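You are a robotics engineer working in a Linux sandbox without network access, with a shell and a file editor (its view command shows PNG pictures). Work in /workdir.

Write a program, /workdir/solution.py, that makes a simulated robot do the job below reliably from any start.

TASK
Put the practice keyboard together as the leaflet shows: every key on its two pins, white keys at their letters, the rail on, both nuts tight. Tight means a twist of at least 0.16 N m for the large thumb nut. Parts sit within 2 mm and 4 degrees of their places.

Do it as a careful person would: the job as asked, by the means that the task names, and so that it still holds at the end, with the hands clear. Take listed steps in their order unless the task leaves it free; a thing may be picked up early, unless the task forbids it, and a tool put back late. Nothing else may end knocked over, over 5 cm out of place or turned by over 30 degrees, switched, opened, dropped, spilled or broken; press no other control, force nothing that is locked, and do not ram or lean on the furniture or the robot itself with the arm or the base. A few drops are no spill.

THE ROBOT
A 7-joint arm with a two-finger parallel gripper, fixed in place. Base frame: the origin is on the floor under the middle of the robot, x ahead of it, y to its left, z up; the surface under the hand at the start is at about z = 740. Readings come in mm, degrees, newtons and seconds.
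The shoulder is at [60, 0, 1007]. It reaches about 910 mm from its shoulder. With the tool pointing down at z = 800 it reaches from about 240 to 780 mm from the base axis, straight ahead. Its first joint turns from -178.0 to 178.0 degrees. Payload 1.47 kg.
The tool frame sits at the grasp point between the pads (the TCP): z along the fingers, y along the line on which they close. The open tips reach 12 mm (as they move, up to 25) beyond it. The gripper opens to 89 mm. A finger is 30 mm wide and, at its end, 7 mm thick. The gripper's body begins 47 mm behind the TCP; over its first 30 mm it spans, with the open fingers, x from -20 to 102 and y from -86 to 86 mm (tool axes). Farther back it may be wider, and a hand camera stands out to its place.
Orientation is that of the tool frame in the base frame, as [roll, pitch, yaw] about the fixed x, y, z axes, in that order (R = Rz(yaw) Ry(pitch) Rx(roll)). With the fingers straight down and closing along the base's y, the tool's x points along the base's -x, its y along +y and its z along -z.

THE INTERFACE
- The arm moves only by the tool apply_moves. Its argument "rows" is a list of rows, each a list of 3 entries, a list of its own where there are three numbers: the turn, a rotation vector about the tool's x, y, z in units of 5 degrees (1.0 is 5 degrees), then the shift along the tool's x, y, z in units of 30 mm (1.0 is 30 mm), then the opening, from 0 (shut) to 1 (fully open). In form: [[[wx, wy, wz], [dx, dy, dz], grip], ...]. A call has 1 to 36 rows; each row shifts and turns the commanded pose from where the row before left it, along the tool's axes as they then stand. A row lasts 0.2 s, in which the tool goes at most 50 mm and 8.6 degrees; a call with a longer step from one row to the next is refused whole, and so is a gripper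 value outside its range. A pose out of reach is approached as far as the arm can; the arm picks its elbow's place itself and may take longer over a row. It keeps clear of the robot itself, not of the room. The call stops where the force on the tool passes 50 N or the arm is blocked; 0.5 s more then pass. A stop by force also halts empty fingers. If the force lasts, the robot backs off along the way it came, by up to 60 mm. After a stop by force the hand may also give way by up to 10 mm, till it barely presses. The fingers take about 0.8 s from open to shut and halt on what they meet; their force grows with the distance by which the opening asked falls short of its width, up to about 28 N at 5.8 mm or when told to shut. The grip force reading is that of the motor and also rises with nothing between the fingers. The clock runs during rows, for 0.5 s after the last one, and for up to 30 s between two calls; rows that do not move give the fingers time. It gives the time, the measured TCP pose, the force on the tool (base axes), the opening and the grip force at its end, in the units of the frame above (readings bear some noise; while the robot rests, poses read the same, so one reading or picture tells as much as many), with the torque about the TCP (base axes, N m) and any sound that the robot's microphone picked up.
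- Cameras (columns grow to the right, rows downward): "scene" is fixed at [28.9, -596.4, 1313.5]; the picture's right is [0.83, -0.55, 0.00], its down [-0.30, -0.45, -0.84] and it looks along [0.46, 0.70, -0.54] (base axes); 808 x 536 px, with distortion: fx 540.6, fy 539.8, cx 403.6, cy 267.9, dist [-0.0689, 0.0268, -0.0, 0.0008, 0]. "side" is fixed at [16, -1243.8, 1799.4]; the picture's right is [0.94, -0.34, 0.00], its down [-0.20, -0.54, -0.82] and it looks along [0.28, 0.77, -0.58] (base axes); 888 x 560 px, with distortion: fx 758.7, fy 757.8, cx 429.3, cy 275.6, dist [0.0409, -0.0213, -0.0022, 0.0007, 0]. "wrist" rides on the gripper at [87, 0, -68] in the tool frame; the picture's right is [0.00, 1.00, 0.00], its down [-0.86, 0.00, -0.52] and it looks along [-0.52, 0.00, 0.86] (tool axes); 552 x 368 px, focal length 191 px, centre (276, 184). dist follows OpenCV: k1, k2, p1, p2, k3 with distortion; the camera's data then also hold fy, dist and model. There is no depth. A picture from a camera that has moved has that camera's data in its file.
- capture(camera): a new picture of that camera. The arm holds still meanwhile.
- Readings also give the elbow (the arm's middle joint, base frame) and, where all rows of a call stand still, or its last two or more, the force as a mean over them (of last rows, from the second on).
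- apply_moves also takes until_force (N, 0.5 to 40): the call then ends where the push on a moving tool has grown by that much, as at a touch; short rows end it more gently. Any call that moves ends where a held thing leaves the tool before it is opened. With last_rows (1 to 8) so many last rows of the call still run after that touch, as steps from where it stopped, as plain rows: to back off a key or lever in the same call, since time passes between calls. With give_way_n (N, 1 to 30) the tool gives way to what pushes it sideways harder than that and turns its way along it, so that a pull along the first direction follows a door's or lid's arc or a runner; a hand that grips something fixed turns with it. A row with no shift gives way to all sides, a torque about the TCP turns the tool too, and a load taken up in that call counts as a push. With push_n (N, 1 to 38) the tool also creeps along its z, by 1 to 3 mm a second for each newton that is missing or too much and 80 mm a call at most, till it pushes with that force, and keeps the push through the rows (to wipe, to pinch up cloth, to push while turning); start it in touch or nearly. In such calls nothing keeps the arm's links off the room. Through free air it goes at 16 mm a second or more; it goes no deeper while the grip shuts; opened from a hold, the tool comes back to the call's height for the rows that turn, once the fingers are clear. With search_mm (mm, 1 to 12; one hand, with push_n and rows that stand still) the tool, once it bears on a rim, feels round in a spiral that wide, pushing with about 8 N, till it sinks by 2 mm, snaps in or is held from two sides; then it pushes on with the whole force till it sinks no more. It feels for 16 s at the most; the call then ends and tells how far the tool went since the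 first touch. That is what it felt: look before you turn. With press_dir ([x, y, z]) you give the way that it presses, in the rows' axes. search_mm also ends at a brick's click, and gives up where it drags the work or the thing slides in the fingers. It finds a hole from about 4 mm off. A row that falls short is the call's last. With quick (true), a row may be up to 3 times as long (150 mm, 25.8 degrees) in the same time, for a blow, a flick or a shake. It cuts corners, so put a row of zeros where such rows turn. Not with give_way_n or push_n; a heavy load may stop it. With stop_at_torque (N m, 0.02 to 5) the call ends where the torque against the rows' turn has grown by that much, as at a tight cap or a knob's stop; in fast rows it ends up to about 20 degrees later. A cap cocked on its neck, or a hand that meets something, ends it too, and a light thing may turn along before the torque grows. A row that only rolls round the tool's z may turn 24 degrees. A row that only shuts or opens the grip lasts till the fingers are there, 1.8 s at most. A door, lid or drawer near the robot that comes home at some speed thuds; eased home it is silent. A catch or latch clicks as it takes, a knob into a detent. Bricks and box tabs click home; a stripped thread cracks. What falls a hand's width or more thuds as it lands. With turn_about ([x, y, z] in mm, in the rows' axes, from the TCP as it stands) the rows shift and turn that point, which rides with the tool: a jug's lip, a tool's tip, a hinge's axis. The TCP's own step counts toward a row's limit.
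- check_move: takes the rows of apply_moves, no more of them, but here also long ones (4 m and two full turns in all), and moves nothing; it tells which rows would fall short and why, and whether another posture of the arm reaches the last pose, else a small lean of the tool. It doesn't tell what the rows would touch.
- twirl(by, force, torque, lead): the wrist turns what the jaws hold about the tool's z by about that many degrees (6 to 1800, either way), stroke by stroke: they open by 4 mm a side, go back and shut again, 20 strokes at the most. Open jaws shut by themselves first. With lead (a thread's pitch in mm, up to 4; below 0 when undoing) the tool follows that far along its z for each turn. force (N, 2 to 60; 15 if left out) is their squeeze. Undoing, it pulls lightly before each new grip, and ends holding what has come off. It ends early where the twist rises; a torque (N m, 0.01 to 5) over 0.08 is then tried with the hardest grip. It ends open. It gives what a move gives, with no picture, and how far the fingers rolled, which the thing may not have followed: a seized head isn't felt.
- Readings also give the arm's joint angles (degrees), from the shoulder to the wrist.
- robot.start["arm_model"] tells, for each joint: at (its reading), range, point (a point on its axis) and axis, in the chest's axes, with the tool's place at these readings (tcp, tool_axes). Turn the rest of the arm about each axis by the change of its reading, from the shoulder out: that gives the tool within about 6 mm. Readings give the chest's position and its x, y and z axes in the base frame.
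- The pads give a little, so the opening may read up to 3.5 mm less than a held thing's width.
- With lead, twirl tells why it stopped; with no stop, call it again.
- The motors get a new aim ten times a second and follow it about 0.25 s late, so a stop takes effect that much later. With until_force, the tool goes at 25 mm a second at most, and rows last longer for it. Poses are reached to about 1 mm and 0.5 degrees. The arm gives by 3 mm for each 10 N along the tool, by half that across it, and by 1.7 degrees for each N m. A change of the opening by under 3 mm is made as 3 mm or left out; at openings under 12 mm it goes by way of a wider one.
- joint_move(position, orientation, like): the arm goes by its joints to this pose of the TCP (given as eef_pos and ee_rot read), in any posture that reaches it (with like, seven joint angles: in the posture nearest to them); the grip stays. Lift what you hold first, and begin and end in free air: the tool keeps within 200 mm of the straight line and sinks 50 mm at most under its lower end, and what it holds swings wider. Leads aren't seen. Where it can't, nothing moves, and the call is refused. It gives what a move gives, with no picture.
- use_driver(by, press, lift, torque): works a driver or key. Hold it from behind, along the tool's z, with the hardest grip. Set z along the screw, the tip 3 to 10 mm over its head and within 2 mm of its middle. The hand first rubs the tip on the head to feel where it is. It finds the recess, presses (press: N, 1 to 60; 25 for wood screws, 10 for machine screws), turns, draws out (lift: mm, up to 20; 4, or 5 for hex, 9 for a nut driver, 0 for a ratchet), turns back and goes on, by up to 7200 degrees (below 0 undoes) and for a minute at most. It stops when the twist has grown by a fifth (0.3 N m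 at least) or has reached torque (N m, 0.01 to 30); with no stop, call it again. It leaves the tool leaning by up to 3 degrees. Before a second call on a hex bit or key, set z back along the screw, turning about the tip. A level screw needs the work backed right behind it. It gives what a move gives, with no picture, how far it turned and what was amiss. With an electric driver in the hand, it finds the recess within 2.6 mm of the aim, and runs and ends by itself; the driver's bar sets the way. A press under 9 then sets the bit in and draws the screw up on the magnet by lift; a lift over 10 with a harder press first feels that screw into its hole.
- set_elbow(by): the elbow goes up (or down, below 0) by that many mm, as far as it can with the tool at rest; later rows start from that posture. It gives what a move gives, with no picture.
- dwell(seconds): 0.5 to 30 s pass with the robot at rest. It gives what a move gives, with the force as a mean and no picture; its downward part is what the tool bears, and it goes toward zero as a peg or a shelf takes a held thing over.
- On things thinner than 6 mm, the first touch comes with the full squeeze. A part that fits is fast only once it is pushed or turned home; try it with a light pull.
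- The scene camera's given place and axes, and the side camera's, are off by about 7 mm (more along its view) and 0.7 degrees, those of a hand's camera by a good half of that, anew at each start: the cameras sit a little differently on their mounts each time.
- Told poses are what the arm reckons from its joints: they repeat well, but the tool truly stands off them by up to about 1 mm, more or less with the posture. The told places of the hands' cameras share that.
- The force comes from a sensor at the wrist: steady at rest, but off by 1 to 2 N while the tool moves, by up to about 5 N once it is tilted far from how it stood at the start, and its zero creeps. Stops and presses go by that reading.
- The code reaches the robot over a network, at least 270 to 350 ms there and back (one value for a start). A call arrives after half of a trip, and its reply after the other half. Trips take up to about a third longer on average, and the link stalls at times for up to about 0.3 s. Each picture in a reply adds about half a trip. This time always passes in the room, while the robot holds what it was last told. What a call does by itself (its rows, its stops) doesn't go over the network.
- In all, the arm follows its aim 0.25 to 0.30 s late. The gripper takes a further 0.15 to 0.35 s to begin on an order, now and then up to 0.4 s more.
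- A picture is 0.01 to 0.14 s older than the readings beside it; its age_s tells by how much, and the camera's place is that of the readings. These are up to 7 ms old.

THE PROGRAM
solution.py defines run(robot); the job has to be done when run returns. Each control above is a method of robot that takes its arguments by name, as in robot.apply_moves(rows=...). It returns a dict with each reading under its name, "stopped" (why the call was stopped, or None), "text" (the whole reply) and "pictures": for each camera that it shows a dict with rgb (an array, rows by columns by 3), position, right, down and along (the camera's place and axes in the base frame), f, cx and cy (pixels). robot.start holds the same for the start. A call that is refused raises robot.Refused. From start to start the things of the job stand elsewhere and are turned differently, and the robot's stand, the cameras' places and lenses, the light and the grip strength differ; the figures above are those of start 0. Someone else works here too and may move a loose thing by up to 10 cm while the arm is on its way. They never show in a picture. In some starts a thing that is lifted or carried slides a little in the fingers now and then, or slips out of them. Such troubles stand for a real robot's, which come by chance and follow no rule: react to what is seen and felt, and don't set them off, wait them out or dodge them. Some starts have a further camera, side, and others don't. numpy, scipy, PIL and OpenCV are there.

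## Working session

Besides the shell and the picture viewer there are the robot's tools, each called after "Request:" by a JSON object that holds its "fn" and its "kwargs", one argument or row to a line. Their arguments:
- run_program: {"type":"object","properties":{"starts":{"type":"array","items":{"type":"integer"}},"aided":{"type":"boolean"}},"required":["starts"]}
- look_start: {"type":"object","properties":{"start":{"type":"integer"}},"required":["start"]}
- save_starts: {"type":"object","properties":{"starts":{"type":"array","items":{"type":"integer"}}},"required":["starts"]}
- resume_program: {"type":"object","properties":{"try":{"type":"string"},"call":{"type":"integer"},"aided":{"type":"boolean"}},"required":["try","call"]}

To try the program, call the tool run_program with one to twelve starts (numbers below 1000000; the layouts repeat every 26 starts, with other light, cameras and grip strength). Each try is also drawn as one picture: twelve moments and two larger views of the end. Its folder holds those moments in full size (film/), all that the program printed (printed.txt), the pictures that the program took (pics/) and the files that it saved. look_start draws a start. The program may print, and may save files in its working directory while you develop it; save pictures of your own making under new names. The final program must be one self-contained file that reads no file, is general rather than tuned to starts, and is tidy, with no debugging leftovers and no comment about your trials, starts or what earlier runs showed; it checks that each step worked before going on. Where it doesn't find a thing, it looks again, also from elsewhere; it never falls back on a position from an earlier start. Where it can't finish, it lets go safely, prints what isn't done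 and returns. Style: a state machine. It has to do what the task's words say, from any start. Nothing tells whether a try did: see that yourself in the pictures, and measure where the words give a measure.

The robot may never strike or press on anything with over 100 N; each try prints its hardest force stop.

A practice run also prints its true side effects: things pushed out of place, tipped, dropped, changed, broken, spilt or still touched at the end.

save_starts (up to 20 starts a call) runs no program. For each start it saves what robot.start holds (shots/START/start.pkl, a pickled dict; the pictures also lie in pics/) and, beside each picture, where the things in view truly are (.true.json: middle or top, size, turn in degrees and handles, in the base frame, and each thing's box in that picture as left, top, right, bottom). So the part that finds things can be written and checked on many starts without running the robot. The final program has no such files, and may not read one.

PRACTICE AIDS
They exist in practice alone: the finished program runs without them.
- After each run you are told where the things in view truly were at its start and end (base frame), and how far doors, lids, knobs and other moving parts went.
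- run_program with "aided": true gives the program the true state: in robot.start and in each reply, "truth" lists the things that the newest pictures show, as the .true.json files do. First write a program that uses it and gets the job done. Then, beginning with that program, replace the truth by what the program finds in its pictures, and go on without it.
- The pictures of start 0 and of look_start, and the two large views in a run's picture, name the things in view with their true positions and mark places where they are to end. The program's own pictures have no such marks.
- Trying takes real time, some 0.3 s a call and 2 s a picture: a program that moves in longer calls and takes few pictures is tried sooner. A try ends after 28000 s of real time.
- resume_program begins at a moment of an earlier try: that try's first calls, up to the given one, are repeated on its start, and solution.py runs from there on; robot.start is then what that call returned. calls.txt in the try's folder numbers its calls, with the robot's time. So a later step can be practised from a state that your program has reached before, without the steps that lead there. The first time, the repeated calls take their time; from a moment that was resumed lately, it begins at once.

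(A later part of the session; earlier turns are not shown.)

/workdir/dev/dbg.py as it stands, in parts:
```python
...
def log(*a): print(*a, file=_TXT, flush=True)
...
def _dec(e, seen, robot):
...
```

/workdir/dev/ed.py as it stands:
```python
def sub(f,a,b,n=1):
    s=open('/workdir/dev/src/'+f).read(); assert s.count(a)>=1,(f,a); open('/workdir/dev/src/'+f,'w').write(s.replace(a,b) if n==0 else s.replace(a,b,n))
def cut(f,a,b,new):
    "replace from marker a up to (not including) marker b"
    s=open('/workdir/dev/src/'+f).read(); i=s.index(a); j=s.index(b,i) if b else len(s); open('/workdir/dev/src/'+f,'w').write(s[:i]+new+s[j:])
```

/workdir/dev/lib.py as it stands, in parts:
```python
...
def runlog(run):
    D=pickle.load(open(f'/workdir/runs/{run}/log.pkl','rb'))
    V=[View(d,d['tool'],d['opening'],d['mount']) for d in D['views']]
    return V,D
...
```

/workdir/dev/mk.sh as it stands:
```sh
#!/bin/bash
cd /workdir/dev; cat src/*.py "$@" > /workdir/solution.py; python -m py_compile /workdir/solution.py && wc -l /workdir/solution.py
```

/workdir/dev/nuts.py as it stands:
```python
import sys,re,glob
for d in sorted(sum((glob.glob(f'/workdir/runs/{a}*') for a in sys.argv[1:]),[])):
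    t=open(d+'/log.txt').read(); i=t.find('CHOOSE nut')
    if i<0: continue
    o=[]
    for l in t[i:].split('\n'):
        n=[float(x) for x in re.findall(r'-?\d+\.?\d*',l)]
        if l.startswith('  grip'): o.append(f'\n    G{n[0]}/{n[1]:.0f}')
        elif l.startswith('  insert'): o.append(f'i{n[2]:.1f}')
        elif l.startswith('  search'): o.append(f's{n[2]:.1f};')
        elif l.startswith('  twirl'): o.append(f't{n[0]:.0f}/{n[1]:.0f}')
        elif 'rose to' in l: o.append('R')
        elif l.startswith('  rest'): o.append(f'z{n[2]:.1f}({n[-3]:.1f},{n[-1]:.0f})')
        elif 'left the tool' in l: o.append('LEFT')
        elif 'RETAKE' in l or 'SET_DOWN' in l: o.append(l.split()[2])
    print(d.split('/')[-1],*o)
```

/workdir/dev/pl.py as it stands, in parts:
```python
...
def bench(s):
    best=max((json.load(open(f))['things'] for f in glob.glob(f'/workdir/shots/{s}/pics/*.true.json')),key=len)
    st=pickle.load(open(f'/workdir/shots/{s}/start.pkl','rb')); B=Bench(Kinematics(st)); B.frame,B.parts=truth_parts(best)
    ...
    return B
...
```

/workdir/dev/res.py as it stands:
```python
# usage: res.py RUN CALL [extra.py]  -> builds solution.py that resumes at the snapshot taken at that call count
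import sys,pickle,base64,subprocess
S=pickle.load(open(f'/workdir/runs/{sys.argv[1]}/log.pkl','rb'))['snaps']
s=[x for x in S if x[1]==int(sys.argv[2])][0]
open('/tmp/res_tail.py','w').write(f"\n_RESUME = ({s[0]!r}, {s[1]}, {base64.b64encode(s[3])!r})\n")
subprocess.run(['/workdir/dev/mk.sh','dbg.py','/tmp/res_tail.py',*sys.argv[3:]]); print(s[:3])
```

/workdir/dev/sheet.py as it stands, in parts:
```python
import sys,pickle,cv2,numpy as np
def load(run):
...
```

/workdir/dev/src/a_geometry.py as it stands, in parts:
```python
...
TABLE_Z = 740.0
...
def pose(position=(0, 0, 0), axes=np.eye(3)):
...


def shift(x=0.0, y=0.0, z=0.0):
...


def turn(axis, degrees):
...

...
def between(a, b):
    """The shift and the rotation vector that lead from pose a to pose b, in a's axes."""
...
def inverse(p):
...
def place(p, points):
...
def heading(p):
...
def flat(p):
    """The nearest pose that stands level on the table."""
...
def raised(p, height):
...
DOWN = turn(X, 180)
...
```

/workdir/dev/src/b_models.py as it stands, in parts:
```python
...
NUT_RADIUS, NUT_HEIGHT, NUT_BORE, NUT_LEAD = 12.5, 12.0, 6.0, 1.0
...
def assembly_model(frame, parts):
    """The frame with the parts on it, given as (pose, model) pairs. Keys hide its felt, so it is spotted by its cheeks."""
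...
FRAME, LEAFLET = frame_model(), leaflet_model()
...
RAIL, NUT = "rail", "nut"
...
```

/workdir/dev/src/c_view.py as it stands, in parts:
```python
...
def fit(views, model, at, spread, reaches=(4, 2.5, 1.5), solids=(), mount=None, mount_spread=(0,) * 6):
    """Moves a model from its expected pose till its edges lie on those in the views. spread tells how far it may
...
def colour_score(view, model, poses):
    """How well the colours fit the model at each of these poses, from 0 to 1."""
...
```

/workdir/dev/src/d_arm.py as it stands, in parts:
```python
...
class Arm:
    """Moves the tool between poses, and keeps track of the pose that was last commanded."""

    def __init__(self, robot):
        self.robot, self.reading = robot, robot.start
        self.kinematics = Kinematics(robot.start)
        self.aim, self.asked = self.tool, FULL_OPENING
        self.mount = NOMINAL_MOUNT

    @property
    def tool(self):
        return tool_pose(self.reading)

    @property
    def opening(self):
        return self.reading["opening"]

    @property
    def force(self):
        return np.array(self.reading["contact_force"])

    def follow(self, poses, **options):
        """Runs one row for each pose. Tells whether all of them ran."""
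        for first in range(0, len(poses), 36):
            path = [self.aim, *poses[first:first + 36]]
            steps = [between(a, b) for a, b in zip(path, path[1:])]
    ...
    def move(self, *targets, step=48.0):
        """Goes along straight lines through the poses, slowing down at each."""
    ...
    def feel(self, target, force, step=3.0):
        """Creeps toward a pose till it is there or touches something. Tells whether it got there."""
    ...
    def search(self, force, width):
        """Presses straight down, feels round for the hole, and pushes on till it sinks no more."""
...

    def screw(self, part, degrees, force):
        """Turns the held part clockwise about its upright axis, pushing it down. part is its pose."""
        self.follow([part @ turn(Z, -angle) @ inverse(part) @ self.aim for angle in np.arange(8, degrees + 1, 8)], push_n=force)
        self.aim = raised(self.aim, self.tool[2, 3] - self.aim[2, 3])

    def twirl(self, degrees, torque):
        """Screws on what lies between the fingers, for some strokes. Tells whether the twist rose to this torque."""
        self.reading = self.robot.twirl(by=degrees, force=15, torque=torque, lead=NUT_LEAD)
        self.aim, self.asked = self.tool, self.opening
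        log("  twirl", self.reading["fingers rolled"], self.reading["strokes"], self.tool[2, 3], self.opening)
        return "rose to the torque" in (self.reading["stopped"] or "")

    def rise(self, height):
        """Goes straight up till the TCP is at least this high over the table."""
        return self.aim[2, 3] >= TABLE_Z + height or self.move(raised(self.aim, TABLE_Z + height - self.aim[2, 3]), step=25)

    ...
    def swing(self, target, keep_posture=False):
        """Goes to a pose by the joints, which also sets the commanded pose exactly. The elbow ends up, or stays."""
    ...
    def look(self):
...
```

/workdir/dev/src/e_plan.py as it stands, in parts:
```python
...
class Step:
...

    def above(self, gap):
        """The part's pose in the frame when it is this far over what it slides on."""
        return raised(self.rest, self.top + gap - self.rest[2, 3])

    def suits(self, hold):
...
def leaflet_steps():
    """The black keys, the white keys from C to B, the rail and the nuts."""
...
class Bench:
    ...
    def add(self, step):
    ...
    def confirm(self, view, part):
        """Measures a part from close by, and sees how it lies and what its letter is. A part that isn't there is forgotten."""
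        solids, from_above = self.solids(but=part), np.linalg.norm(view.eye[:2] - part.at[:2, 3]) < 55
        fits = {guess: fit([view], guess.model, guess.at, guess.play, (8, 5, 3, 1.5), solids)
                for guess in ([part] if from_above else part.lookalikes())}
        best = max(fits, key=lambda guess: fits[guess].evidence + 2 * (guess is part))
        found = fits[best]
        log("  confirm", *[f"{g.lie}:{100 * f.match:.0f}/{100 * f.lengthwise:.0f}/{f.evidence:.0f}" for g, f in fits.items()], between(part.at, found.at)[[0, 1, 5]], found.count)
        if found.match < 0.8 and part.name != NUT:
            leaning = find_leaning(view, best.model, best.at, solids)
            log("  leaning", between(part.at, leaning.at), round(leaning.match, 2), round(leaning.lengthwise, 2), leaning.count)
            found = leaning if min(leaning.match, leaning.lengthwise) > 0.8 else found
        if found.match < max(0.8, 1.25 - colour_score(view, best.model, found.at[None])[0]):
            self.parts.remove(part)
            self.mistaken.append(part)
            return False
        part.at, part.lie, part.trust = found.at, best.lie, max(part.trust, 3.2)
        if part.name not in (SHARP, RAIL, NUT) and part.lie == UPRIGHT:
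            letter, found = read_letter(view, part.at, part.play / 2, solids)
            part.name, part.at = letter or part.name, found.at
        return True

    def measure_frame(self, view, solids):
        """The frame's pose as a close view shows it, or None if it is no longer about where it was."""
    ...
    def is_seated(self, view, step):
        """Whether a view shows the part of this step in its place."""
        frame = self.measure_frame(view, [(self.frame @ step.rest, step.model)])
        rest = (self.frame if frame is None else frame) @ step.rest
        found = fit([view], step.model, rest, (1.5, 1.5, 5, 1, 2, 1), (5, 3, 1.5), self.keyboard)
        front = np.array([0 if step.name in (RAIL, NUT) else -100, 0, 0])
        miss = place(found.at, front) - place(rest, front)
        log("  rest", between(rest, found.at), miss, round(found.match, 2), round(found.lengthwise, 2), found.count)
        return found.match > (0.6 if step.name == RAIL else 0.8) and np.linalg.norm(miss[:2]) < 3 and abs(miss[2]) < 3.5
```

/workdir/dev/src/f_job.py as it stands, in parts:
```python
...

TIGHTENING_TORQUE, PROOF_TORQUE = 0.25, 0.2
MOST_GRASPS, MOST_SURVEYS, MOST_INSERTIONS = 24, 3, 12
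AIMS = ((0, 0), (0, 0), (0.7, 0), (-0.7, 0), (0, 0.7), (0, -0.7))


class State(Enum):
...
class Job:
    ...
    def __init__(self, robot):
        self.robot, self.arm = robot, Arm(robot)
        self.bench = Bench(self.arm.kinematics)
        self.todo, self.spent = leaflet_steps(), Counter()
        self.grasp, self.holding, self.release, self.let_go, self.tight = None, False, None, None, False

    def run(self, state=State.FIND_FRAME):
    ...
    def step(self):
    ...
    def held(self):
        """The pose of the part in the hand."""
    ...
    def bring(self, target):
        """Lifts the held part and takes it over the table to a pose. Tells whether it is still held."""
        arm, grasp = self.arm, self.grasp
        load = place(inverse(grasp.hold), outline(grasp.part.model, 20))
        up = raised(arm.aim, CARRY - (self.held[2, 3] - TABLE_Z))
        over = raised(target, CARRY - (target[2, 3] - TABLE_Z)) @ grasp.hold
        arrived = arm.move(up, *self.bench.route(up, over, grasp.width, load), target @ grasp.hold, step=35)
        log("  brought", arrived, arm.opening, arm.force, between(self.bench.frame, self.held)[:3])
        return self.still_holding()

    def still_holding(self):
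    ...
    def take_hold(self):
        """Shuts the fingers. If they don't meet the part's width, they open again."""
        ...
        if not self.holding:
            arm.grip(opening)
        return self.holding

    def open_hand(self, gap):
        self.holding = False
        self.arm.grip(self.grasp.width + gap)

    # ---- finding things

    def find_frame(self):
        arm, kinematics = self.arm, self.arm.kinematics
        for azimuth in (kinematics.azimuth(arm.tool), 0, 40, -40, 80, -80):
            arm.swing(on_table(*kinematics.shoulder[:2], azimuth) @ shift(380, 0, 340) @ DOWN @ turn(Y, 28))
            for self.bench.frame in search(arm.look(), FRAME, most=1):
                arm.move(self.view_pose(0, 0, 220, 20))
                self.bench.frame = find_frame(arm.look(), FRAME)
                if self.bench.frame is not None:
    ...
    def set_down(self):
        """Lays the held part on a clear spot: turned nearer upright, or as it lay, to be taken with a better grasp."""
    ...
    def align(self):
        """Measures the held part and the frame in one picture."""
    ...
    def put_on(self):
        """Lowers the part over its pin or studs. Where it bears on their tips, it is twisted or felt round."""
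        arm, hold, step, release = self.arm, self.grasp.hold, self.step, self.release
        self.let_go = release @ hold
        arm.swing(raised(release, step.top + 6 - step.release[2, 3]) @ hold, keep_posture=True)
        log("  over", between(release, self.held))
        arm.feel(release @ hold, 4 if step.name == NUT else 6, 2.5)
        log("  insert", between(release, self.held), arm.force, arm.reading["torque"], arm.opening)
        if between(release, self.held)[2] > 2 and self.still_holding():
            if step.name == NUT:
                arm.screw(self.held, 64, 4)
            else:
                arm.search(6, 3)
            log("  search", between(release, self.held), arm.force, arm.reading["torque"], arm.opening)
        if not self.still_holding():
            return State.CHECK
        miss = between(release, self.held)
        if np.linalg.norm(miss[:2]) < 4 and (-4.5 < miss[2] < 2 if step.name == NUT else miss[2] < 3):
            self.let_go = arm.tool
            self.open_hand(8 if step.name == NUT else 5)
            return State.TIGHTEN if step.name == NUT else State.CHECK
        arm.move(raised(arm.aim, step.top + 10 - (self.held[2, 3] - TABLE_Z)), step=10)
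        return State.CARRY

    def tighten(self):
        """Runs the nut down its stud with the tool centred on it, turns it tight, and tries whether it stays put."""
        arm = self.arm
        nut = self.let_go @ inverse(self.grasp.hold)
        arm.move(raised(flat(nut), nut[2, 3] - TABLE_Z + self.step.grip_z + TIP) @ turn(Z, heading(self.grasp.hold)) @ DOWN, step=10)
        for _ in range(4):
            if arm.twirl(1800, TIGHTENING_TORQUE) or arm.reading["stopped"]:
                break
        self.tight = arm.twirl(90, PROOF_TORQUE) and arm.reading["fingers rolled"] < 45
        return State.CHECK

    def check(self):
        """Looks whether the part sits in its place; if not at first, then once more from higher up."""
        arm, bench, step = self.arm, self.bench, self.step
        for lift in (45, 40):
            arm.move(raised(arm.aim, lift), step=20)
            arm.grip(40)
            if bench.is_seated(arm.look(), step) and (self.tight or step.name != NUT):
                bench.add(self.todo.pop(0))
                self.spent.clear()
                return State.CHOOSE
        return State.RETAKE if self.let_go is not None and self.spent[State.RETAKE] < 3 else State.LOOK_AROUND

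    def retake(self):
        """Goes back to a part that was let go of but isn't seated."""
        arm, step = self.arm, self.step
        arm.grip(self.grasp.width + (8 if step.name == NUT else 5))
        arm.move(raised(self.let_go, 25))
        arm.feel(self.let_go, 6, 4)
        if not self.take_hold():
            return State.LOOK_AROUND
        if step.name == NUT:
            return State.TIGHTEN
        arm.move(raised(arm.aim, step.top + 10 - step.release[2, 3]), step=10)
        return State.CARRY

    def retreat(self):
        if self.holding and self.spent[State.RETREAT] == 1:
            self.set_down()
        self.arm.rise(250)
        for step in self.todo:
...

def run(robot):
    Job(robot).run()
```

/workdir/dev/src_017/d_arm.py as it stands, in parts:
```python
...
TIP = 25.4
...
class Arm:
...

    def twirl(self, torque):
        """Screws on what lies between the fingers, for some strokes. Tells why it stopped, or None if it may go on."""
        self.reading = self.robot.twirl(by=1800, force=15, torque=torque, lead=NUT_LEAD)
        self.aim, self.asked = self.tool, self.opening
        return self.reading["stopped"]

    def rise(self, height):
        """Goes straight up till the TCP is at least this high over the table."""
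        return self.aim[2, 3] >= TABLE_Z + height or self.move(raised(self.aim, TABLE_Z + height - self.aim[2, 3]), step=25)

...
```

```bash
cd /workdir/dev; python nuts.py 032 | cut -c1-220
```

```text
032_start0 
    G24.8/28 i4.3 s-1.0; t1000/7 t890/6 R t237/4 R t7/2 z2.3(0.9,35) 
    G24.0/28 i-0.1 t1040/7 t900/6 R t244/4 R t0/2 z0.2(0.8,22)
032_start10 
    G24.0/27 i0.1 t1030/7 t900/6 R t246/5 R t1/2 z-1.6(0.8,21) z-0.8(1.0,37) 
    G23.2/28 SET_DOWN 
    G24.8/28 i-0.6 t1050/7 t900/6 R t246/4 R t1/2 z0.7(1.0,37)
032_start15 
    G23.2/24 i4.5 s-0.5; t980/6 t900/6 R t246/4 R t0/2 z0.0(1.0,38) 
    G23.2/24 SET_DOWN 
    G24.9/24 i5.8 s-0.0; t1010/7 t900/6 R t220/4 t90/3 z0.8(1.0,38) z2.0(0.9,33) RETAKE LEFT 
    G0.0/18
032_start18 
    G23.2/24 i4.3 s-0.8; t1020/7 t900/6 R t213/4 R t1/2 z0.1(1.0,37) 
    G24.0/24 i0.4 t1080/7 t890/6 R t220/4 R t0/2 z1.2(1.0,37)
032_start19 
    G24.4/28 i-0.5 t1040/7 t1080/7 R t54/2 R t1/2 z0.8(1.0,38) 
    G23.2/28 SET_DOWN 
    G23.2/28 i5.3 s-0.4; t1000/7 t900/6 R t271/4 R t1/2 z0.2(1.0,37)
032_start20 
    G23.2/20 i-0.4 t1050/7 t900/6 R t205/4 t90/2 z-2.2(1.0,22) z-1.9(1.0,24) RETAKE 
    G24.5/20 R t457/6 R t52/3 z-2.2(1.0,21) z-1.5(1.0,21) RETAKE 
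    G0.0/14 
    G24.8/20 i5.5 s4.8; i5.0 s5.0; i5.2 s5.0; i5.2 s5.2; i4.7 s4.7; i5.3 s5.2; i5.2 s5.2; i5.3 s5.3; i4.7 s4.7; i5.3 s5.2; i5.3 s5.2; SET_DOWN
032_start21 
    G24.4/28 i5.0 s-0.6; t960/6 t1080/7 R t62/3 R t0/2 z0.9(1.0,37) 
    G23.2/28 i5.5 s4.3; i5.4 s2.6; i5.3 s5.4; i5.2 s5.2; i5.2 s5.4; i5.0 s4.9; i4.7 s4.8; i4.4 s4.5; i5.0 s5.0; i4.2 s4.1; i4.6 s4.7; i4.3 s4.2; SET_DOWN
032_start23 
    G23.3/24 i0.4 t1050/7 t890/6 R t244/4 t90/2 z2.3(0.9,35) z2.8(0.9,35) RETAKE 
    G24.5/24 R t10/2 R t1/2 z1.4(1.0,37) 
    G24.7/24 SET_DOWN 
    G23.3/24 i5.2 s0.1; t1010/7 t900/6 R t227/4 R t33/2 z3.0(1.0,37)
032_start24 
    G25.0/29 i5.6 s-0.1; t970/6 t900/6 R t272/4 R t0/2 z2.9(1.0,37) 
    G25.0/28 i-0.5 t1050/7 t900/6 R t221/4 R t0/2 z2.0(1.0,37)
032_start25 
    G23.9/22 i-0.5 t1020/7 t900/6 R t246/4 R t1/2 z-0.9(1.0,38) 
    G23.2/22 i0.1 t1060/7 t900/6 R t220/4 t90/3 z2.7(0.9,35) z3.7(1.0,36) RETAKE 
    G24.5/22 R t10/2 t90/2 z-0.1(0.9,23) z0.0(1.0,25) RETAKE 
    G24.5/22 R t10/2 R t0/2 z1.1(1.0,38) SET_DOWN
```

```bash
cd /workdir/runs; awk '/#307/{f=1} f' 032_start21/log.txt | grep -E "hand|frame|over|insert|search" | cut -c1-130 | sed 's/  */ /g' | head -64; grep -n "nut" 032_start21/printed.txt | head; ls 032_start21
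```

```text
 hand [-0.78 0.08 -0.47 0.04 -0.01 -0. ] 1.0 1.0 29
 frame [ 0.4 0.01 0.76 -0.11 0.16 0.05] 0.87 0.81 1141
 over [ 0.03 0.04 12.02 0.27 -0.02 -0.16]
 insert [ 0.65 -0.02 5.52 0.27 -0.02 -0.16] [-0.4 -0.1 0.5] [0.01, 0.0, 0.0] 23.2
 search [ 0.11 1.14 4.32 -0.15 0.17 -64.06] [-0.3 -0.1 -0.5] [0.01, -0.03, 0.01] 23.2
 hand [-0.29 0.09 -0.13 0.02 0.42 0. ] 1.0 1.0 29
 frame [-0.07 -0.06 0.64 -0.11 0.14 -0. ] 0.86 0.79 1126
 over [-0.25 -0.78 11.97 -0.21 0.01 -0.17]
 insert [-0.21 -0.36 5.38 -0.21 0.11 -0.17] [-0.6 -0.2 -0.3] [0.04, 0.02, 0.0] 23.2
 search [ -0.04 0.79 2.57 -0.2 -0.14 -64.17] [-2.2 2.3 0.3] [0.05, 0.04, 0.0] 23.2
 hand [-0.1 -0.05 0.07 0.07 0.4 -0. ] 1.0 1.0 29
 frame [ 0.26 0.05 0.86 -0.1 0.17 -0. ] 0.87 0.81 1142
 over [-0.07 -0.24 12.16 -0.05 0.1 -0.05]
 insert [ 0.18 -0.01 5.27 -0.05 0.2 -0.05] [-0.1 -0.1 0.1] [0.01, 0.02, 0.0] 23.2
 search [ 0.82 -0.47 5.36 -0.03 -0.02 -64.25] [-0.1 -0.4 3.5] [0.04, -0.03, 0.0] 23.2
 hand [-0.1 0.06 0.05 0.05 0.43 0. ] 1.0 1.0 29
 frame [ 0.1 0.11 0.69 -0.09 0.16 0.02] 0.87 0.8 1127
 over [-0.39 0.64 11.65 0.09 0.33 -0.09]
 insert [ 0.55 0.1 5.25 0.09 0.33 -0.09] [-0.4 -0.1 0.2] [0.01, 0.02, 0.0] 23.2
 search [ 0.55 0.16 5.24 -0.25 0.14 -64. ] [-2.2 -0.5 4.7] [0.03, 0.03, 0.01] 23.2
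 hand [-0.02 -0.03 0.11 0.03 0.39 0. ] 1.0 1.0 29
 frame [-0.02 -0.06 0.73 -0.11 0.15 -0.01] 0.87 0.78 1123
 over [-0.53 -0.07 11.84 -0.05 0.02 0.01]
 insert [ 0.03 0.11 5.24 -0.15 -0.08 0.01] [-0.5 -0.2 0.5] [0.04, -0.02, -0.01] 23.2
 search [ 0.72 -0.39 5.44 0.15 -0.11 -64.18] [-0.8 -1.1 2.7] [-0.02, -0.02, 0.01] 23.2
 hand [-0.4 -0.01 -0.31 0.04 0.09 0. ] 1.0 1.0 30
 frame [-0.27 0.06 0.69 -0.07 0.14 -0.01] 0.88 0.8 1142
 over [-0.25 0.38 11.8 0.05 0.02 -0.25]
 insert [-0.03 0.3 5. 0.05 0.02 -0.25] [-0.6 -0.2 0.6] [0.02, -0.02, 0.02] 23.2
 search [ -0.2 0.24 4.89 0.26 -0.34 -64.04] [-0.9 -0.4 3.2] [0.04, -0.04, 0.01] 23.2
 hand [-0.18 -0.03 0.04 0.1 0.67 0. ] 1.0 1.0 30
 frame [ 0.29 0.09 1.06 -0.07 0.15 -0.01] 0.87 0.8 1140
 over [ 0.78 -0.03 12.46 -0.16 0.19 0.03]
 insert [-0.1 -0.06 4.66 -0.16 0.19 0.03] [-0.4 0. 0.5] [0.02, 0.0, 0.01] 23.2
 search [ 0.43 -0.46 4.75 -0.02 -0.21 -63.86] [-1.3 -0.3 2.5] [0.03, 0.0, 0.01] 23.2
 hand [-0.19 0.02 -0.13 0.09 0.13 -0. ] 1.0 1.0 30
 frame [-0.1 -0.08 0.98 -0.06 0.14 0. ] 0.87 0.78 1130
 over [ 0.06 0.61 12.71 0.13 0.13 0.22]
 insert [0.2 0.03 4.41 0.13 0.13 0.12] [-0.6 0. 0.5] [0.01, 0.0, 0.0] 23.2
 search [ 0.81 0.15 4.5 0.18 -0.05 -63.88] [-1. 0.6 3.1] [0.06, -0.03, 0.01] 23.2
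 hand [-0.01 0.01 0.12 0.08 0.35 0. ] 1.0 1.0 30
 frame [ 0.01 0.08 0.67 -0.05 0.1 -0.04] 0.87 0.79 1132
 over [-0.36 0.7 12.08 0.1 0.02 0.08]
 insert [-0.21 -0.08 4.98 0.1 0.02 -0.02] [-0.4 -0.1 0.3] [0.02, -0.03, 0.02] 23.2
 search [ 0.23 -0.17 4.98 0.05 -0.14 -64.32] [-1.3 -0.5 4.1] [0.01, 0.0, 0.01] 23.2
 hand [-0.11 0.05 -0.02 0.06 0.29 0. ] 1.0 1.0 30
 frame [-0.15 -0.05 0.78 -0.06 0.1 0.01] 0.87 0.8 1145
 over [ 0.47 0.23 11.69 0.08 0.11 -0.15]
 insert [-0.85 -0.32 4.19 0.08 0.21 -0.15] [-1.1 0.1 0.2] [0.02, -0.01, 0.01] 23.2
 search [ -0.04 1.43 4.09 0.28 0.09 -64.05] [-1.8 4. 3.1] [0.18, -0.01, 0.01] 23.2
 hand [-0.1 0.02 -0.03 0.08 0.39 0. ] 1.0 1.0 30
 frame [ 0.27 0.03 0.84 -0.05 0.14 0.05] 0.88 0.81 1154
 over [ 0.02 0.13 12.12 0.04 0.25 -0.21]
 insert [ 0.14 -0.06 4.62 0.04 0.25 -0.21] [-0.4 -0.2 -0.1] [0.01, -0.06, 0.01] 23.2
 search [ 1.02 0.46 4.71 -0.1 -0.35 -64.01] [-1.2 -1.5 3.9] [-0.03, 0.0, 0.02] 23.2
 hand [-0.29 -0.02 -0.19 0.02 0.17 -0. ] 1.0 1.0 30
 frame [-0.38 0.03 0.9 -0.08 0.15 0.03] 0.88 0.78 1137
 over [ 0.17 0.12 12.35 -0. 0.12 -0.02]
 insert [-0.06 0.02 4.35 -0. 0.02 -0.02] [-0.7 -0.2 0.3] [0.02, -0.03, 0.0] 23.2
 search [ 0.5 -0.05 4.24 0.04 -0.2 -64.01] [-1.8 0.7 3.8] [0.01, -0.01, 0.02] 23.2
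1:Not done: nut
calls.txt
film
film.png
log.pkl
log.txt
pics
printed.txt
solution.py
```

```bash
cd /workdir/dev; cat > nutstat.py <<'E'
import sys,re,glob,numpy as np
np.set_printoptions(precision=2,suppress=True,linewidth=200)
rows=[]
for d in sorted(sum((glob.glob(f'/workdir/runs/{a}*') for a in sys.argv[1:]),[])):
    try: t=open(d+'/log.txt').read()
    except: continue
    for m in re.finditer(r'PICK nut.*?grip ([\d.]+).*?(?=PICK nut|\Z)',t,re.S):
        b=m[0]
        g=lambda k:(lambda x: None if x is None else np.array(x[1].split(),float))(re.search(k+r' \[([^\]]*)\]',b))
        h,f,i,s=g('  hand'),g('  frame'),g('  insert'),g('  search')
        if i is None or h is None: continue
        print(d.split('/')[-1][:11].ljust(11),m[1],'hand',h[[0,1,2,4]],'frame z',f[2],'ins',i[:3],'' if s is None else s[:3])
        rows.append(np.r_[h[:3],f[2]])
print(np.median(rows,axis=0))
E
python nutstat.py 02 032 | cut -c1-130
```

```text
025_start12 24.7 hand [ 0.08  0.02  0.   -0.26] frame z 0.96 ins [-0.34  0.04  0.28] 
027_start5  23.2 hand [-0.44  0.04 -0.1   0.32] frame z 1.13 ins [ 0.48 -0.18  5.3 ] [ 0.09 -0.15  4.8 ]
032_start0  24.8 hand [ 0.11 -0.11  0.26 -0.06] frame z 0.82 ins [-0.13  0.11  4.34] [-0.47  0.49 -0.97]
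032_start0  24.0 hand [-0.36 -0.04 -0.22 -0.1 ] frame z 0.95 ins [ 0.43 -0.12 -0.14] 
032_start10 24.0 hand [-0.79  0.01  0.03 -0.31] frame z 1.07 ins [ 0.09 -0.13  0.13] 
032_start10 24.8 hand [-0.56  0.06 -0.43 -0.23] frame z 0.9 ins [-0.14  0.16 -0.58] 
032_start15 23.2 hand [-0.47 -0.06 -0.2   0.15] frame z 1.32 ins [-0.14 -0.26  4.54] [-0.03  0.63 -0.46]
032_start15 24.9 hand [-0.56 -0.04 -0.35  0.35] frame z 1.0 ins [0.04 0.08 5.76] [ 0.14  0.91 -0.04]
032_start18 23.2 hand [-0.78 -0.07 -0.31 -0.25] frame z 0.97 ins [0.04 0.15 4.33] [-0.34  0.49 -0.77]
032_start18 24.0 hand [-0.41 -0.07 -0.19  0.06] frame z 0.56 ins [-0.29  0.28  0.36] 
032_start19 24.4 hand [-1.05  0.14 -0.35  0.28] frame z 1.31 ins [-0.4  -0.26 -0.54] 
032_start19 23.2 hand [-0.06  0.14 -0.05  0.37] frame z 1.24 ins [0.04 0.14 5.26] [-0.25  0.25 -0.44]
032_start20 23.2 hand [-0.27 -0.14 -0.18  0.67] frame z 1.3 ins [-0.   -0.09 -0.37] 
032_start20 24.8 hand [-0.38 -0.12 -0.25  0.29] frame z 1.08 ins [-0.44 -0.29  5.55] [ 0.34 -1.38  4.76]
032_start21 24.4 hand [-0.12  0.21  0.13  0.87] frame z 1.45 ins [ 0.23 -0.06  4.95] [ 0.58  0.03 -0.55]
032_start21 23.2 hand [-0.78  0.08 -0.47 -0.01] frame z 0.76 ins [ 0.65 -0.02  5.52] [0.11 1.14 4.32]
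032_start23 23.3 hand [0.14 0.23 0.31 0.32] frame z 0.81 ins [ 0.12 -0.27  0.42] 
032_start23 23.3 hand [-0.25  0.24 -0.07 -0.12] frame z 0.74 ins [0.17 0.11 5.15] [0.22 0.63 0.06]
032_start24 25.0 hand [ 0.46  0.25 -0.22  0.77] frame z 1.26 ins [0.33 0.14 5.56] [-0.18  0.47 -0.14]
032_start24 25.0 hand [-0.51  0.24 -0.27  0.3 ] frame z 1.0 ins [-0.35 -0.16 -0.51] 
032_start25 23.9 hand [-0.19 -0.01 -0.12 -0.24] frame z 1.03 ins [ 0.09 -0.22 -0.54] 
032_start25 23.2 hand [ 0.03  0.01 -0.14 -0.35] frame z 0.52 ins [-0.24 -0.06  0.13] 
[-0.37  0.01 -0.18  1.  ]
```

```bash
cd /workdir/dev; cat > snap.py <<'E'
from lib import *
import os; _cwd=os.getcwd(); os.chdir('/tmp'); exec(open('/workdir/dev/dbg.py').read()); os.chdir(_cwd)
def log(*a): pass
def snaps(D,state=None):
    for s in D['snaps']:
        if state in (None,s[0]): yield s
def job_of(s):
    job=_dec(_pk.loads(s[3]),{},None); job.bench.assembly=assembly_model(FRAME,[(x.rest,x.model) for x in job.bench.done]); return job
def after(V,D,s): return next(i for i,d in enumerate(D['views']) if d['clock']>s[2])
E
cat > t1.py <<'E'
from snap import *
for d in sorted(glob.glob('/workdir/runs/032*')):
    r=d.split('/')[-1]; V,D=runlog(r)
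    for s in snaps(D,'CHECK'):
        job=job_of(s)
        if job.step.name!=NUT: continue
        i=after(V,D,s); b=job.bench; step=job.step; o=[]
        frame=b.measure_frame(V[i],[(b.frame@step.rest,step.model)]); rest=frame@step.rest
        for sp in ((1.5,1.5,5,1,2,1),(0.3,0.3,5,0.2,0.2,0)):
            f=fit([V[i]],step.model,rest,sp,(5,3,1.5),b.keyboard); o.append(f'{between(rest,f.at)[:3]} {f.match:.2f} {f.count}')
        print(r,i,*o,sep='  ')
E
python t1.py
```

```text
Traceback (most recent call last):
  File "/workdir/dev/t1.py", line 8, in <module>
    frame=b.measure_frame(V[i],[(b.frame@step.rest,step.model)]); rest=frame@step.rest
  File "<string>", line 1151, in measure_frame
NameError: name 'log' is not defined. Did you mean: 'logs'?
```

```bash
cd /workdir/dev; sed -i '1s/.*/exec(open("\/workdir\/dev\/lib.py").read())/' snap.py; python t1.py
```

```text
032_start0  72  [0.08 0.29 2.27] 0.90 35  [0.01 0.1  1.91] 0.87 34
032_start0  76  [ 0.01 -0.62  0.21] 0.81 22  [ 0.18 -0.19  0.82] 0.89 33
032_start10  73  [-0.57 -0.93 -1.62] 0.78 21  [ 0.05 -0.21 -0.35] 0.86 32
032_start10  80  [ 0.27 -0.11  0.73] 0.97 37  [ 0.09 -0.13  0.34] 0.97 37
032_start15  68  [-0.21 -0.35  0.02] 1.00 38  [-0.   -0.28  0.32] 1.00 38
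032_start15  74  [0.72 0.36 0.81] 1.00 38  [0.68 0.17 0.97] 0.97 36
032_start18  72  [ 0.24 -0.06  0.07] 1.00 37  [ 0.03 -0.03 -0.2 ] 1.00 37
032_start18  76  [ 0.85 -0.07  1.17] 1.00 37  [ 0.24 -0.25  0.15] 1.00 37
032_start19  69  [ 0.93 -0.36  0.76] 1.00 38  [ 0.43 -0.48  0.07] 1.00 38
032_start19  75  [0.1  0.47 0.23] 1.00 37  [0.14 0.38 0.3 ] 1.00 37
032_start20  73  [-0.12  1.79 -2.25] 1.00 22  [-0.08  0.18  0.42] 0.76 29
032_start20  75  [ 0.2   1.55 -2.2 ] 1.00 21  [-0.13  0.18 -0.18] 0.84 21
032_start21  72  [ 0.33 -0.01  0.87] 1.00 37  [0.12 0.09 0.42] 1.00 37
032_start23  77  [ 0.56 -0.59  2.29] 0.95 35  [ 0.22 -0.01  1.24] 0.95 35
032_start23  79  [ 0.5  -0.1   1.41] 1.00 37  [0.15 0.06 0.57] 1.00 38
032_start23  85  [ 0.72 -0.87  2.98] 1.00 37  [ 0.11 -0.1   1.35] 0.97 36
032_start24  70  [ 1.24 -0.03  2.91] 1.00 37  [0.17 0.07 1.23] 0.97 36
032_start24  74  [1.3  0.52 2.  ] 1.00 37  [ 0.42 -0.21  0.25] 0.97 36
032_start25  66  [-0.4  -0.55 -0.92] 1.00 38  [ 0.05 -0.27 -0.2 ] 1.00 38
032_start25  70  [ 0.92 -0.75  2.72] 0.92 35  [0.32 0.06 0.96] 0.89 33
032_start25  72  [ 0.1   0.74 -0.06] 0.92 23  [-0.03  0.08  0.99] 0.92 34
032_start25  74  [-0.25  0.08  1.12] 1.00 38  [-0.02  0.03  1.42] 1.00 38
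```

```bash
cd /workdir/dev; cat > e1.py <<'E'
from ed import *
sub('e_plan.py',"if found.match < max(0.8, 1.25 - colour_score(view, best.model, found.at[None])[0]):",
 "if found.match < np.clip(1.25 - colour_score(view, best.model, found.at[None])[0], 0.8, 0.9):")
sub('e_plan.py',"        found = fit([view], step.model, rest, (1.5, 1.5, 5, 1, 2, 1), (5, 3, 1.5), self.keyboard)\n",
 "        play = (0.3, 0.3, 5, 0.2, 0.2, 0) if step.name == NUT else (1.5, 1.5, 5, 1, 2, 1)\n        found = fit([view], step.model, rest, play, (5, 3, 1.5), self.keyboard)\n")
sub('e_plan.py',"found.match > (0.6 if step.name == RAIL else 0.8)","found.match > {RAIL: 0.6, NUT: 0.7}.get(step.name, 0.8)")
cut('d_arm.py',"    def screw(self","    def twirl(",'''    def rub(self, part, degrees, way, force):
        """Pushes the held part down while it turns about its upright axis and shifts this way. part is its pose."""
        self.follow([shift(*(share * way)) @ part @ turn(Z, share * degrees) @ inverse(part) @ self.aim
                     for share in np.arange(1, 9) / 8], push_n=force)
        self.aim = raised(self.aim, self.tool[2, 3] - self.aim[2, 3])

''')
cut('d_arm.py',"    def twirl(","    def rise(",'''    def twirl(self, torque):
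        """Screws on what lies between the fingers, for some strokes. Tells how far they rolled, and whether the
        twist rose to this torque."""
        self.reading = self.robot.twirl(by=1800, force=15, torque=torque, lead=NUT_LEAD)
        self.aim, self.asked = self.tool, self.opening
        log("  twirl", self.reading["fingers rolled"], self.reading["strokes"], self.tool[2, 3], self.opening)
        return self.reading["fingers rolled"], "rose to the torque" in (self.reading["stopped"] or "")

''')
sub('f_job.py',"TIGHTENING_TORQUE, PROOF_TORQUE = 0.25, 0.2\n","TORQUES = (0.25, 0.25, 0.25, 0.25, 0.2, 0.2)\nTHREAD_LENGTH = 6.0\n")
sub('f_job.py',"(0, 0.7), (0, -0.7))\n","(0, 0.7), (0, -0.7))\nSPIRAL = [place(turn(Z, 215 * root), 0.64 * root * X) for root in np.sqrt(np.arange(16))]\n")
sub('f_job.py',"self.todo, self.spent = leaflet_steps(), Counter()","self.todo, self.doubtful, self.spent = leaflet_steps(), [], Counter()")
sub('f_job.py',"        arrived = arm.move(up,","        arm.move(up,")
sub('f_job.py','log("  brought", arrived, ','log("  brought", ')
sub('f_job.py',"    # ---- finding things\n",'''    def rub_on_stud(self):
        """Rubs the held nut round on the tip of its stud, twisting it to and fro. Where it begins to sink, it stays."""
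        touch = self.held[2, 3]
        for index, offset in enumerate(SPIRAL):
            aimed = self.arm.aim @ inverse(self.grasp.hold)
            way = (place(self.release, offset) - aimed[:3, 3]) * (1, 1, 0) * (self.held[2, 3] > touch - 0.7)
            self.arm.rub(self.held, 64 if index % 2 else -64, way, 4)
            log("  rub", between(self.release, self.held)[[0, 1, 2, 5]], self.arm.force)
            if between(self.release, self.held)[2] < 1.5 or not self.still_holding():
                break

    def next_step(self):
        self.bench.add(self.todo.pop(0))
        self.spent.clear()
        return State.CHOOSE

    # ---- finding things
''')
sub('f_job.py',"                arm.screw(self.held, 64, 4)\n","                self.rub_on_stud()\n")
sub('f_job.py',"it is twisted or felt round","it is felt round")
sub('f_job.py','''            self.open_hand(8 if step.name == NUT else 5)
            return State.TIGHTEN if step.name == NUT else State.CHECK
''','''            self.open_hand(step.gap)
            return State.TIGHTEN if step.name == NUT else State.CHECK
''')
cut('f_job.py',"    def tighten(self):","def run(robot)",'''    def tighten(self):
        """Runs the nut down its stud with the tool centred on it. It is tight when the twist has risen at the end of
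        the thread, or twice in a row."""
        arm, step = self.arm, self.step
        nut, grip = self.let_go @ inverse(self.grasp.hold), step.grip_z + TIP
        arm.move(raised(flat(nut), nut[2, 3] - TABLE_Z + grip) @ turn(Z, heading(self.grasp.hold)) @ DOWN, step=10)
        travel, rose_before = 0.0, False
        for torque in TORQUES:
            arm.rise(step.rest[2, 3] + grip - 1)
            rolled, rose = arm.twirl(torque)
            travel += rolled / 360 * NUT_LEAD
            self.tight, rose_before = rose and (rose_before or travel > THREAD_LENGTH - 1), rose
            if self.tight:
                break
        self.let_go = raised(self.let_go, -min(travel, nut[2, 3] - TABLE_Z - step.rest[2, 3]))
        return State.CHECK

    def check(self):
        """Looks whether the part sits in its place; if not at first, then once more from higher up."""
        arm, step = self.arm, self.step
        for lift in (45, 40):
            arm.move(raised(arm.aim, lift), step=20)
            arm.grip(40)
            if self.bench.is_seated(arm.look(), step) and (self.tight or step.name != NUT):
                return self.next_step()
        if self.let_go is not None and self.spent[State.RETAKE] < MOST_RETAKES:
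            return State.RETAKE
        if step.name == NUT and self.spent[State.TIGHTEN] > MOST_RETAKES:
            self.doubtful.append(step)
            return self.next_step()
        return State.LOOK_AROUND

    def retake(self):
        """Goes back to a part that was let go of but isn't seated."""
        arm, step = self.arm, self.step
        self.open_hand(step.gap)
        arm.move(raised(self.let_go, 25))
        arm.feel(self.let_go, 6, 4)
        if not self.take_hold():
            return State.LOOK_AROUND
        if step.name == NUT:
            self.open_hand(step.gap)
            return State.TIGHTEN
        arm.move(raised(arm.aim, step.top + 10 - step.release[2, 3]), step=10)
        return State.CARRY

    def retreat(self):
        if self.holding and self.spent[State.RETREAT] == 1:
            self.set_down()
        self.arm.rise(250)
        for step in self.doubtful:
            print(f"Not sure to be tight: {step.title}")
        for step in self.todo:
            print(f"Not done: {step.title}")
        return State.END


''')
sub('f_job.py',"MOST_GRASPS, MOST_SURVEYS, MOST_INSERTIONS = 24, 3, 12","MOST_GRASPS, MOST_SURVEYS, MOST_INSERTIONS, MOST_RETAKES = 24, 3, 12, 3")
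sub('e_plan.py','''    def above(self, gap):
        """The part's pose in the frame when it is this far over what it slides on."""
        return raised(self.rest, self.top + gap - self.rest[2, 3])
''','''    @property
    def gap(self):
        """How much wider than the part the fingers open to let go of it."""
        return 8 if self.name == NUT else 5

    def above(self, height):
        """The part's pose in the frame when it is this far over what it slides on."""
        return raised(self.rest, self.top + height - self.rest[2, 3])
''')
E
python e1.py; python res.py 032_start21 319
```

```text
1608 /workdir/solution.py
('CARRY', 319, 754.0)
```

Request:
{"fn": "resume_program", "kwargs": {
  "try": "032_start21",
  "call": 319,
  "aided": true
}}

```text
start 21: the program ran to its end; ended at 980 s after 30 calls; force stops 0; side effects: none; picture: runs/033_start21/film.png
truly, at the start (base frame, mm): key frame middle [470.0, 128.0, 779.0], turned -93.0 degrees; white c key middle [475.0, -130.0, 753.0], turned -90.0 degrees; black key middle [411.0, 326.0, 755.0], turned -91.0 degrees; white d key middle [440.0, 550.0, 753.0], turned -103.0 degrees; black key middle [455.0, -338.0, 755.0], turned -72.0 degrees; white e key middle [399.0, 424.0, 753.0], turned -90.0 degrees; white f key middle [405.0, -235.0, 753.0], turned -94.0 degrees; black key middle [429.0, -24.0, 755.0], turned -90.0 degrees; white g key middle [427.0, 280.0, 753.0], turned -86.0 degrees; black key middle [515.0, -174.0, 755.0], turned -92.0 degrees; white a key middle [409.0, -90.0, 753.0], turned -91.0 degrees; black key middle [412.0, 464.0, 755.0], turned -88.0 degrees; white b key middle [419.0, 375.0, 753.0], turned -86.0 degrees; key stop rail middle [614.0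, 433.0, 747.0], turned -93.0 degrees; large thumb nut middle [672.0, -81.0, 746.0], turned -116.0 degrees; large thumb nut middle [660.0, -142.0, 746.0], turned -169.0 degrees
truly, at the end (base frame, mm): key frame middle [470.0, 128.0, 779.0], turned -93.0 degrees; white c key middle [476.0, 198.0, 781.0], turned -93.0 degrees; black key middle [500.0, 159.0, 783.0], turned -93.0 degrees; white d key middle [475.0, 175.0, 781.0], turned -93.0 degrees; black key middle [495.0, 65.0, 783.0], turned -92.0 degrees; white e key middle [474.0, 151.0, 781.0], turned -93.0 degrees; white f key middle [473.0, 128.0, 781.0], turned -93.0 degrees; black key middle [501.0, 187.0, 783.0], turned -93.0 degrees; white g key middle [472.0, 104.0, 781.0], turned -93.0 degrees; black key middle [498.0, 118.0, 783.0], turned -93.0 degrees; white a key middle [471.0, 81.0, 781.0], turned -93.0 degrees; black key middle [497.0, 91.0, 783.0], turned -93.0 degrees; white b key middle [470.0, 57.0, 781.0], turned -93.0 degrees; key stop rail middle [459.0, 128.0, 798.0], turned -93.0 degrees; large thumb nut middle [464.0, 224.0, 811.0], turned -138.0 degrees; large thumb nut middle [455.0, 32.0, 811.0], turned 139.0 degrees
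```

```bash
cd /workdir/dev; cat /workdir/runs/033_start21/log.txt | sed 's/  */ /g' | cut -c1-140; cat /workdir/runs/033_start21/printed.txt
```

```text
#319 754s CARRY nut
 brought 23.2 [ 0. -0.1 -0.5] [-11.26 -95.48 86.98]
#320 758s ALIGN nut
 [pic 0]
 hand [-0.07 -0.03 0.06 0.03 0.45 0. ] 1.0 1.0 29
 frame [ 0.05 0.08 0.85 -0.09 0.16 -0. ] 0.87 0.82 1150
#321 758s PUT_ON nut
 over [ 0.22 -0.16 11.93 0. 0.24 -0.07]
 <apply_moves: stopped in row 5: the force on the tool changed by as much as was asked; the commanded pose now lies on the ro>
 insert [ 0.62 0.18 5.13 0. 0.24 -0.07] [ 0. 0. -0.1] [0.02, -0.01, 0.0] 23.2
 rub [ 1.08 0.3 5.12 -64.27] [ 0.2 -1. 2.8]
 rub [ 1.25 -1.35 5.12 -0.27] [0.5 1. 3.1]
 rub [ 1.6 -0.06 5.03 -64.27] [-1.1 0. 3.3]
 rub [ 1.96 -0.42 5.12 -0.17] [-0.1 1.5 3.9]
 rub [ 1.52 1.77 5.23 -64.07] [ 0.2 -1.1 2.4]
 rub [-0.57 0.2 5.21 0.03] [0.6 1.2 2.8]
 rub [ -0.8 -0.67 5.32 -63.87] [-1. -0.3 3.3]
 rub [-2.16 -1.97 5.11 0.23] [-0.8 -0.3 5.4]
 rub [ -0.1 -1.93 5.12 -63.97] [-1.9 0.3 3.3]
 rub [ 1.06 -2.21 5.02 0.24] [-0.6 1.3 4.5]
 rub [ 2.43 -1.63 5.04 -63.97] [-1.5 -0.4 3.8]
 rub [ 1.19 -1. 5.03 0.04] [-0.2 1.2 4.3]
 rub [ 1.86 -0.21 5.03 -63.97] [-0.3 -1.7 3.2]
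 rub [-0.06 1.05 5.23 -0.07] [-0.5 0.8 2.6]
 rub [ -0.38 1.1 3.33 -64.17] [-1.1 0.2 -0.5]
 rub [-0.11 0.14 -2.08 0.03] [-2.1 -1.6 3.3]
 search [-0.11 0.14 -2.08 0. -0.06 0.03] [-2.1 -1.6 3.3] [0.02, 0.07, -0.01] 23.2
#340 804s TIGHTEN nut
 twirl 1040.0 7 833.3 35.1
 twirl 900.0 6 830.8 35.1
 <twirl: the twist at the wrist rose to the torque asked for>
 twirl 245.0 5 830.5 35.1
#345 973s CHECK nut
 [pic 1]
 frame [0.19 0.12 0.81 0.04 0.16 0.04] 0.87 0.74 1026
 rest [ 0.02 0. 0.89 -0. 0.01 0. ] [0.02 0. 0.89] 1.0 1.0 37
#348 977s CHOOSE 
#348 977s RETREAT 
```

```bash
cd /workdir/dev; cat > x5.py <<'E'
def experiment(job):
    job.align(); arm=job.arm; hold=job.grasp.hold; rel=job.release
    arm.swing(raised(rel,9)@hold,keep_posture=True)
    for j,y in enumerate(np.arange(-1.5,2.1,0.6)):
        for x in np.arange(-1.8,1.9,0.6)[::1-2*(j%2)]:
            at=rel@shift(x,y)
            arm.move(raised(at,8)@hold,step=5); a=between(rel,job.held)[:3]
            arm.feel(raised(at,2)@hold,3,1.5)
            log('T',round(x,1),round(y,1),a,between(rel,job.held)[:3],rel[:3,:3].T@arm.force)
            arm.move(raised(arm.aim,8-between(rel,arm.aim@inverse(hold))[2]),step=5)
    arm.move(raised(rel,16)@hold); job.align()
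E
python res.py 032_start21 308 x5.py
```

```text
1619 /workdir/solution.py
('ALIGN', 308, 734.3)
```

Request:
{"fn": "resume_program", "kwargs": {
  "try": "032_start21",
  "call": 308,
  "aided": true
}}

```text
start 21: the program ran to its end; ended at 926 s after 130 calls; force stops 0; side effects: octave nut1 is still touched; picture: runs/034_start21/film.png
truly, at the start (base frame, mm): key frame middle [470.0, 128.0, 779.0], turned -93.0 degrees; white c key middle [475.0, -130.0, 753.0], turned -90.0 degrees; black key middle [411.0, 326.0, 755.0], turned -91.0 degrees; white d key middle [440.0, 550.0, 753.0], turned -103.0 degrees; black key middle [455.0, -338.0, 755.0], turned -72.0 degrees; white e key middle [399.0, 424.0, 753.0], turned -90.0 degrees; white f key middle [405.0, -235.0, 753.0], turned -94.0 degrees; black key middle [429.0, -24.0, 755.0], turned -90.0 degrees; white g key middle [427.0, 280.0, 753.0], turned -86.0 degrees; black key middle [515.0, -174.0, 755.0], turned -92.0 degrees; white a key middle [409.0, -90.0, 753.0], turned -91.0 degrees; black key middle [412.0, 464.0, 755.0], turned -88.0 degrees; white b key middle [419.0, 375.0, 753.0], turned -86.0 degrees; key stop rail middle [614.0, 433.0, 747.0], turned -93.0 degrees; large thumb nut middle [672.0, -81.0, 746.0], turned -116.0 degrees; large thumb nut middle [660.0, -142.0, 746.0], turned -169.0 degrees
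truly, at the end (base frame, mm): key frame middle [470.0, 128.0, 779.0], turned -93.0 degrees; white c key middle [476.0, 198.0, 781.0], turned -93.0 degrees; black key middle [500.0, 159.0, 783.0], turned -93.0 degrees; white d key middle [475.0, 175.0, 781.0], turned -93.0 degrees; black key middle [495.0, 65.0, 783.0], turned -92.0 degrees; white e key middle [474.0, 151.0, 781.0], turned -93.0 degrees; white f key middle [473.0, 127.0, 781.0], turned -93.0 degrees; black key middle [501.0, 187.0, 783.0], turned -93.0 degrees; white g key middle [472.0, 104.0, 781.0], turned -93.0 degrees; black key middle [498.0, 118.0, 783.0], turned -93.0 degrees; white a key middle [471.0, 81.0, 781.0], turned -93.0 degrees; black key middle [497.0, 91.0, 783.0], turned -92.0 degrees; white b key middle [469.0, 57.0, 781.0], turned -93.0 degrees; key stop rail middle [459.0, 128.0, 798.0], turned -93.0 degrees; large thumb nut middle [464.0, 224.0, 811.0], turned -138.0 degrees; large thumb nut middle [455.0, 33.0, 835.0], turned -160.0 degrees
```

```bash
cd /workdir/dev; grep -E "^T|hand|frame" /workdir/runs/034_start21/log.txt | sed 's/  */ /g' | awk '/^T/{gsub(/[\[\]]/," "); printf "(%s,%s)->(%s,%s) z%s F(%s,%s) | ", $2,$3,$7,$8,$9,$10,$11; if (++n%3==0) print ""; next} {print}'
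```

```text
 hand [-0.47 0.11 -0.21 0.05 -0.02 0. ] 1.0 1.0 29
 frame [ 0.41 0.11 0.85 -0.11 0.14 0.07] 0.88 0.82 1162
(-1.8,-1.5)->(-2.06,-1.23) z5.71 F(0.09,0.3) | (-1.2,-1.5)->(-0.92,-2.03) z6.01 F(-0.49,-0.22) | (-0.6,-1.5)->(-0.37,-1.1) z5.51 F(-0.4,0.08) | 
(-0.0,-1.5)->(-0.37,-1.) z5.51 F(-0.71,0.27) | (0.6,-1.5)->(0.86,-1.64) z5.71 F(-0.49,-0.32) | (1.2,-1.5)->(1.17,-1.82) z5.71 F(-0.49,-0.22) | 
(1.8,-1.5)->(1.87,-0.79) z5.62 F(-0.28,-0.41) | (1.8,-0.9)->(2.13,-0.98) z5.52 F(-0.5,-0.02) | (1.2,-0.9)->(1.31,-0.62) z5.32 F(-0.4,-0.12) | 
(0.6,-0.9)->(0.75,-1.34) z5.51 F(-0.2,-0.11) | (-0.0,-0.9)->(-0.18,-0.69) z4.91 F(-0.29,-0.11) | (-0.6,-0.9)->(-0.58,-0.81) z4.71 F(-0.42,0.48) | 
(-1.2,-0.9)->(-1.37,-0.84) z2.11 F(-0.29,-0.21) | (-1.8,-0.9)->(-1.58,-0.75) z1.61 F(0.28,0.52) | (-1.8,-0.3)->(-1.51,-0.14) z2.41 F(0.31,-0.18) | 
(-1.2,-0.3)->(-1.51,-0.04) z1.71 F(0.21,-0.09) | (-0.6,-0.3)->(-0.11,-0.18) z5.32 F(-0.19,-0.11) | (-0.0,-0.3)->(-0.3,-0.39) z4.31 F(-0.09,-0.2) | 
(0.6,-0.3)->(0.71,-0.54) z5.32 F(0.,-0.1) | (1.2,-0.3)->(1.43,-0.01) z5.42 F(-0.6,-0.13) | (1.8,-0.3)->(1.78,0.01) z5.42 F(-0.3,-0.11) | 
(1.8,0.3)->(1.98,0.12) z5.32 F(-0.1,-0.1) | (1.2,0.3)->(1.55,0.7) z5.32 F(-0.1,-0.1) | (0.6,0.3)->(0.5,-0.35) z5.32 F(-0.4,-0.02) | 
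(-0.0,0.3)->(-0.39,0.41) z3.92 F(-0.29,-0.11) | (-0.6,0.3)->(-0.58,0.4) z2.12 F(-0.29,-0.21) | (-1.2,0.3)->(-1.34,0.46) z2.72 F(0.12,-0.39) | 
(-1.8,0.3)->(-1.33,0.36) z4.51 F(0.01,-0.3) | (-1.8,0.9)->(-1.78,1.34) z5.22 F(-0.29,-0.21) | (-1.2,0.9)->(-1.14,0.47) z4.22 F(-0.37,-0.52) | 
(-0.6,0.9)->(-0.44,0.5) z4.42 F(-0.47,-0.72) | (-0.0,0.9)->(-0.24,0.51) z4.42 F(-0.48,-0.42) | (0.6,0.9)->(0.82,1.36) z5.32 F(-0.4,-0.12) | 
(1.2,0.9)->(1.44,0.99) z5.22 F(-0.59,-0.23) | (1.8,0.9)->(1.74,0.91) z5.02 F(-0.4,-0.12) | (1.8,1.5)->(2.1,1.83) z5.12 F(-0.3,-0.12) | 
(1.2,1.5)->(1.4,1.79) z5.12 F(-0.19,-0.21) | (0.6,1.5)->(0.53,1.15) z4.92 F(-0.5,-0.12) | (-0.0,1.5)->(-0.1,1.82) z5.02 F(-0.29,-0.31) | 
(-0.6,1.5)->(-0.16,1.82) z5.02 F(-0.49,-0.22) | (-1.2,1.5)->(-1.59,1.45) z5.02 F(-0.29,-0.21) | (-1.8,1.5)->(-1.28,1.26) z4.92 F(-0.07,-0.61) | 
 hand [-0.39 0.07 0.66 0.01 1.5 -0. ] 1.0 1.0 30
 frame [ 0.05 -0.07 1.11 -0.11 0.14 -0.04] 0.87 0.81 1152
```

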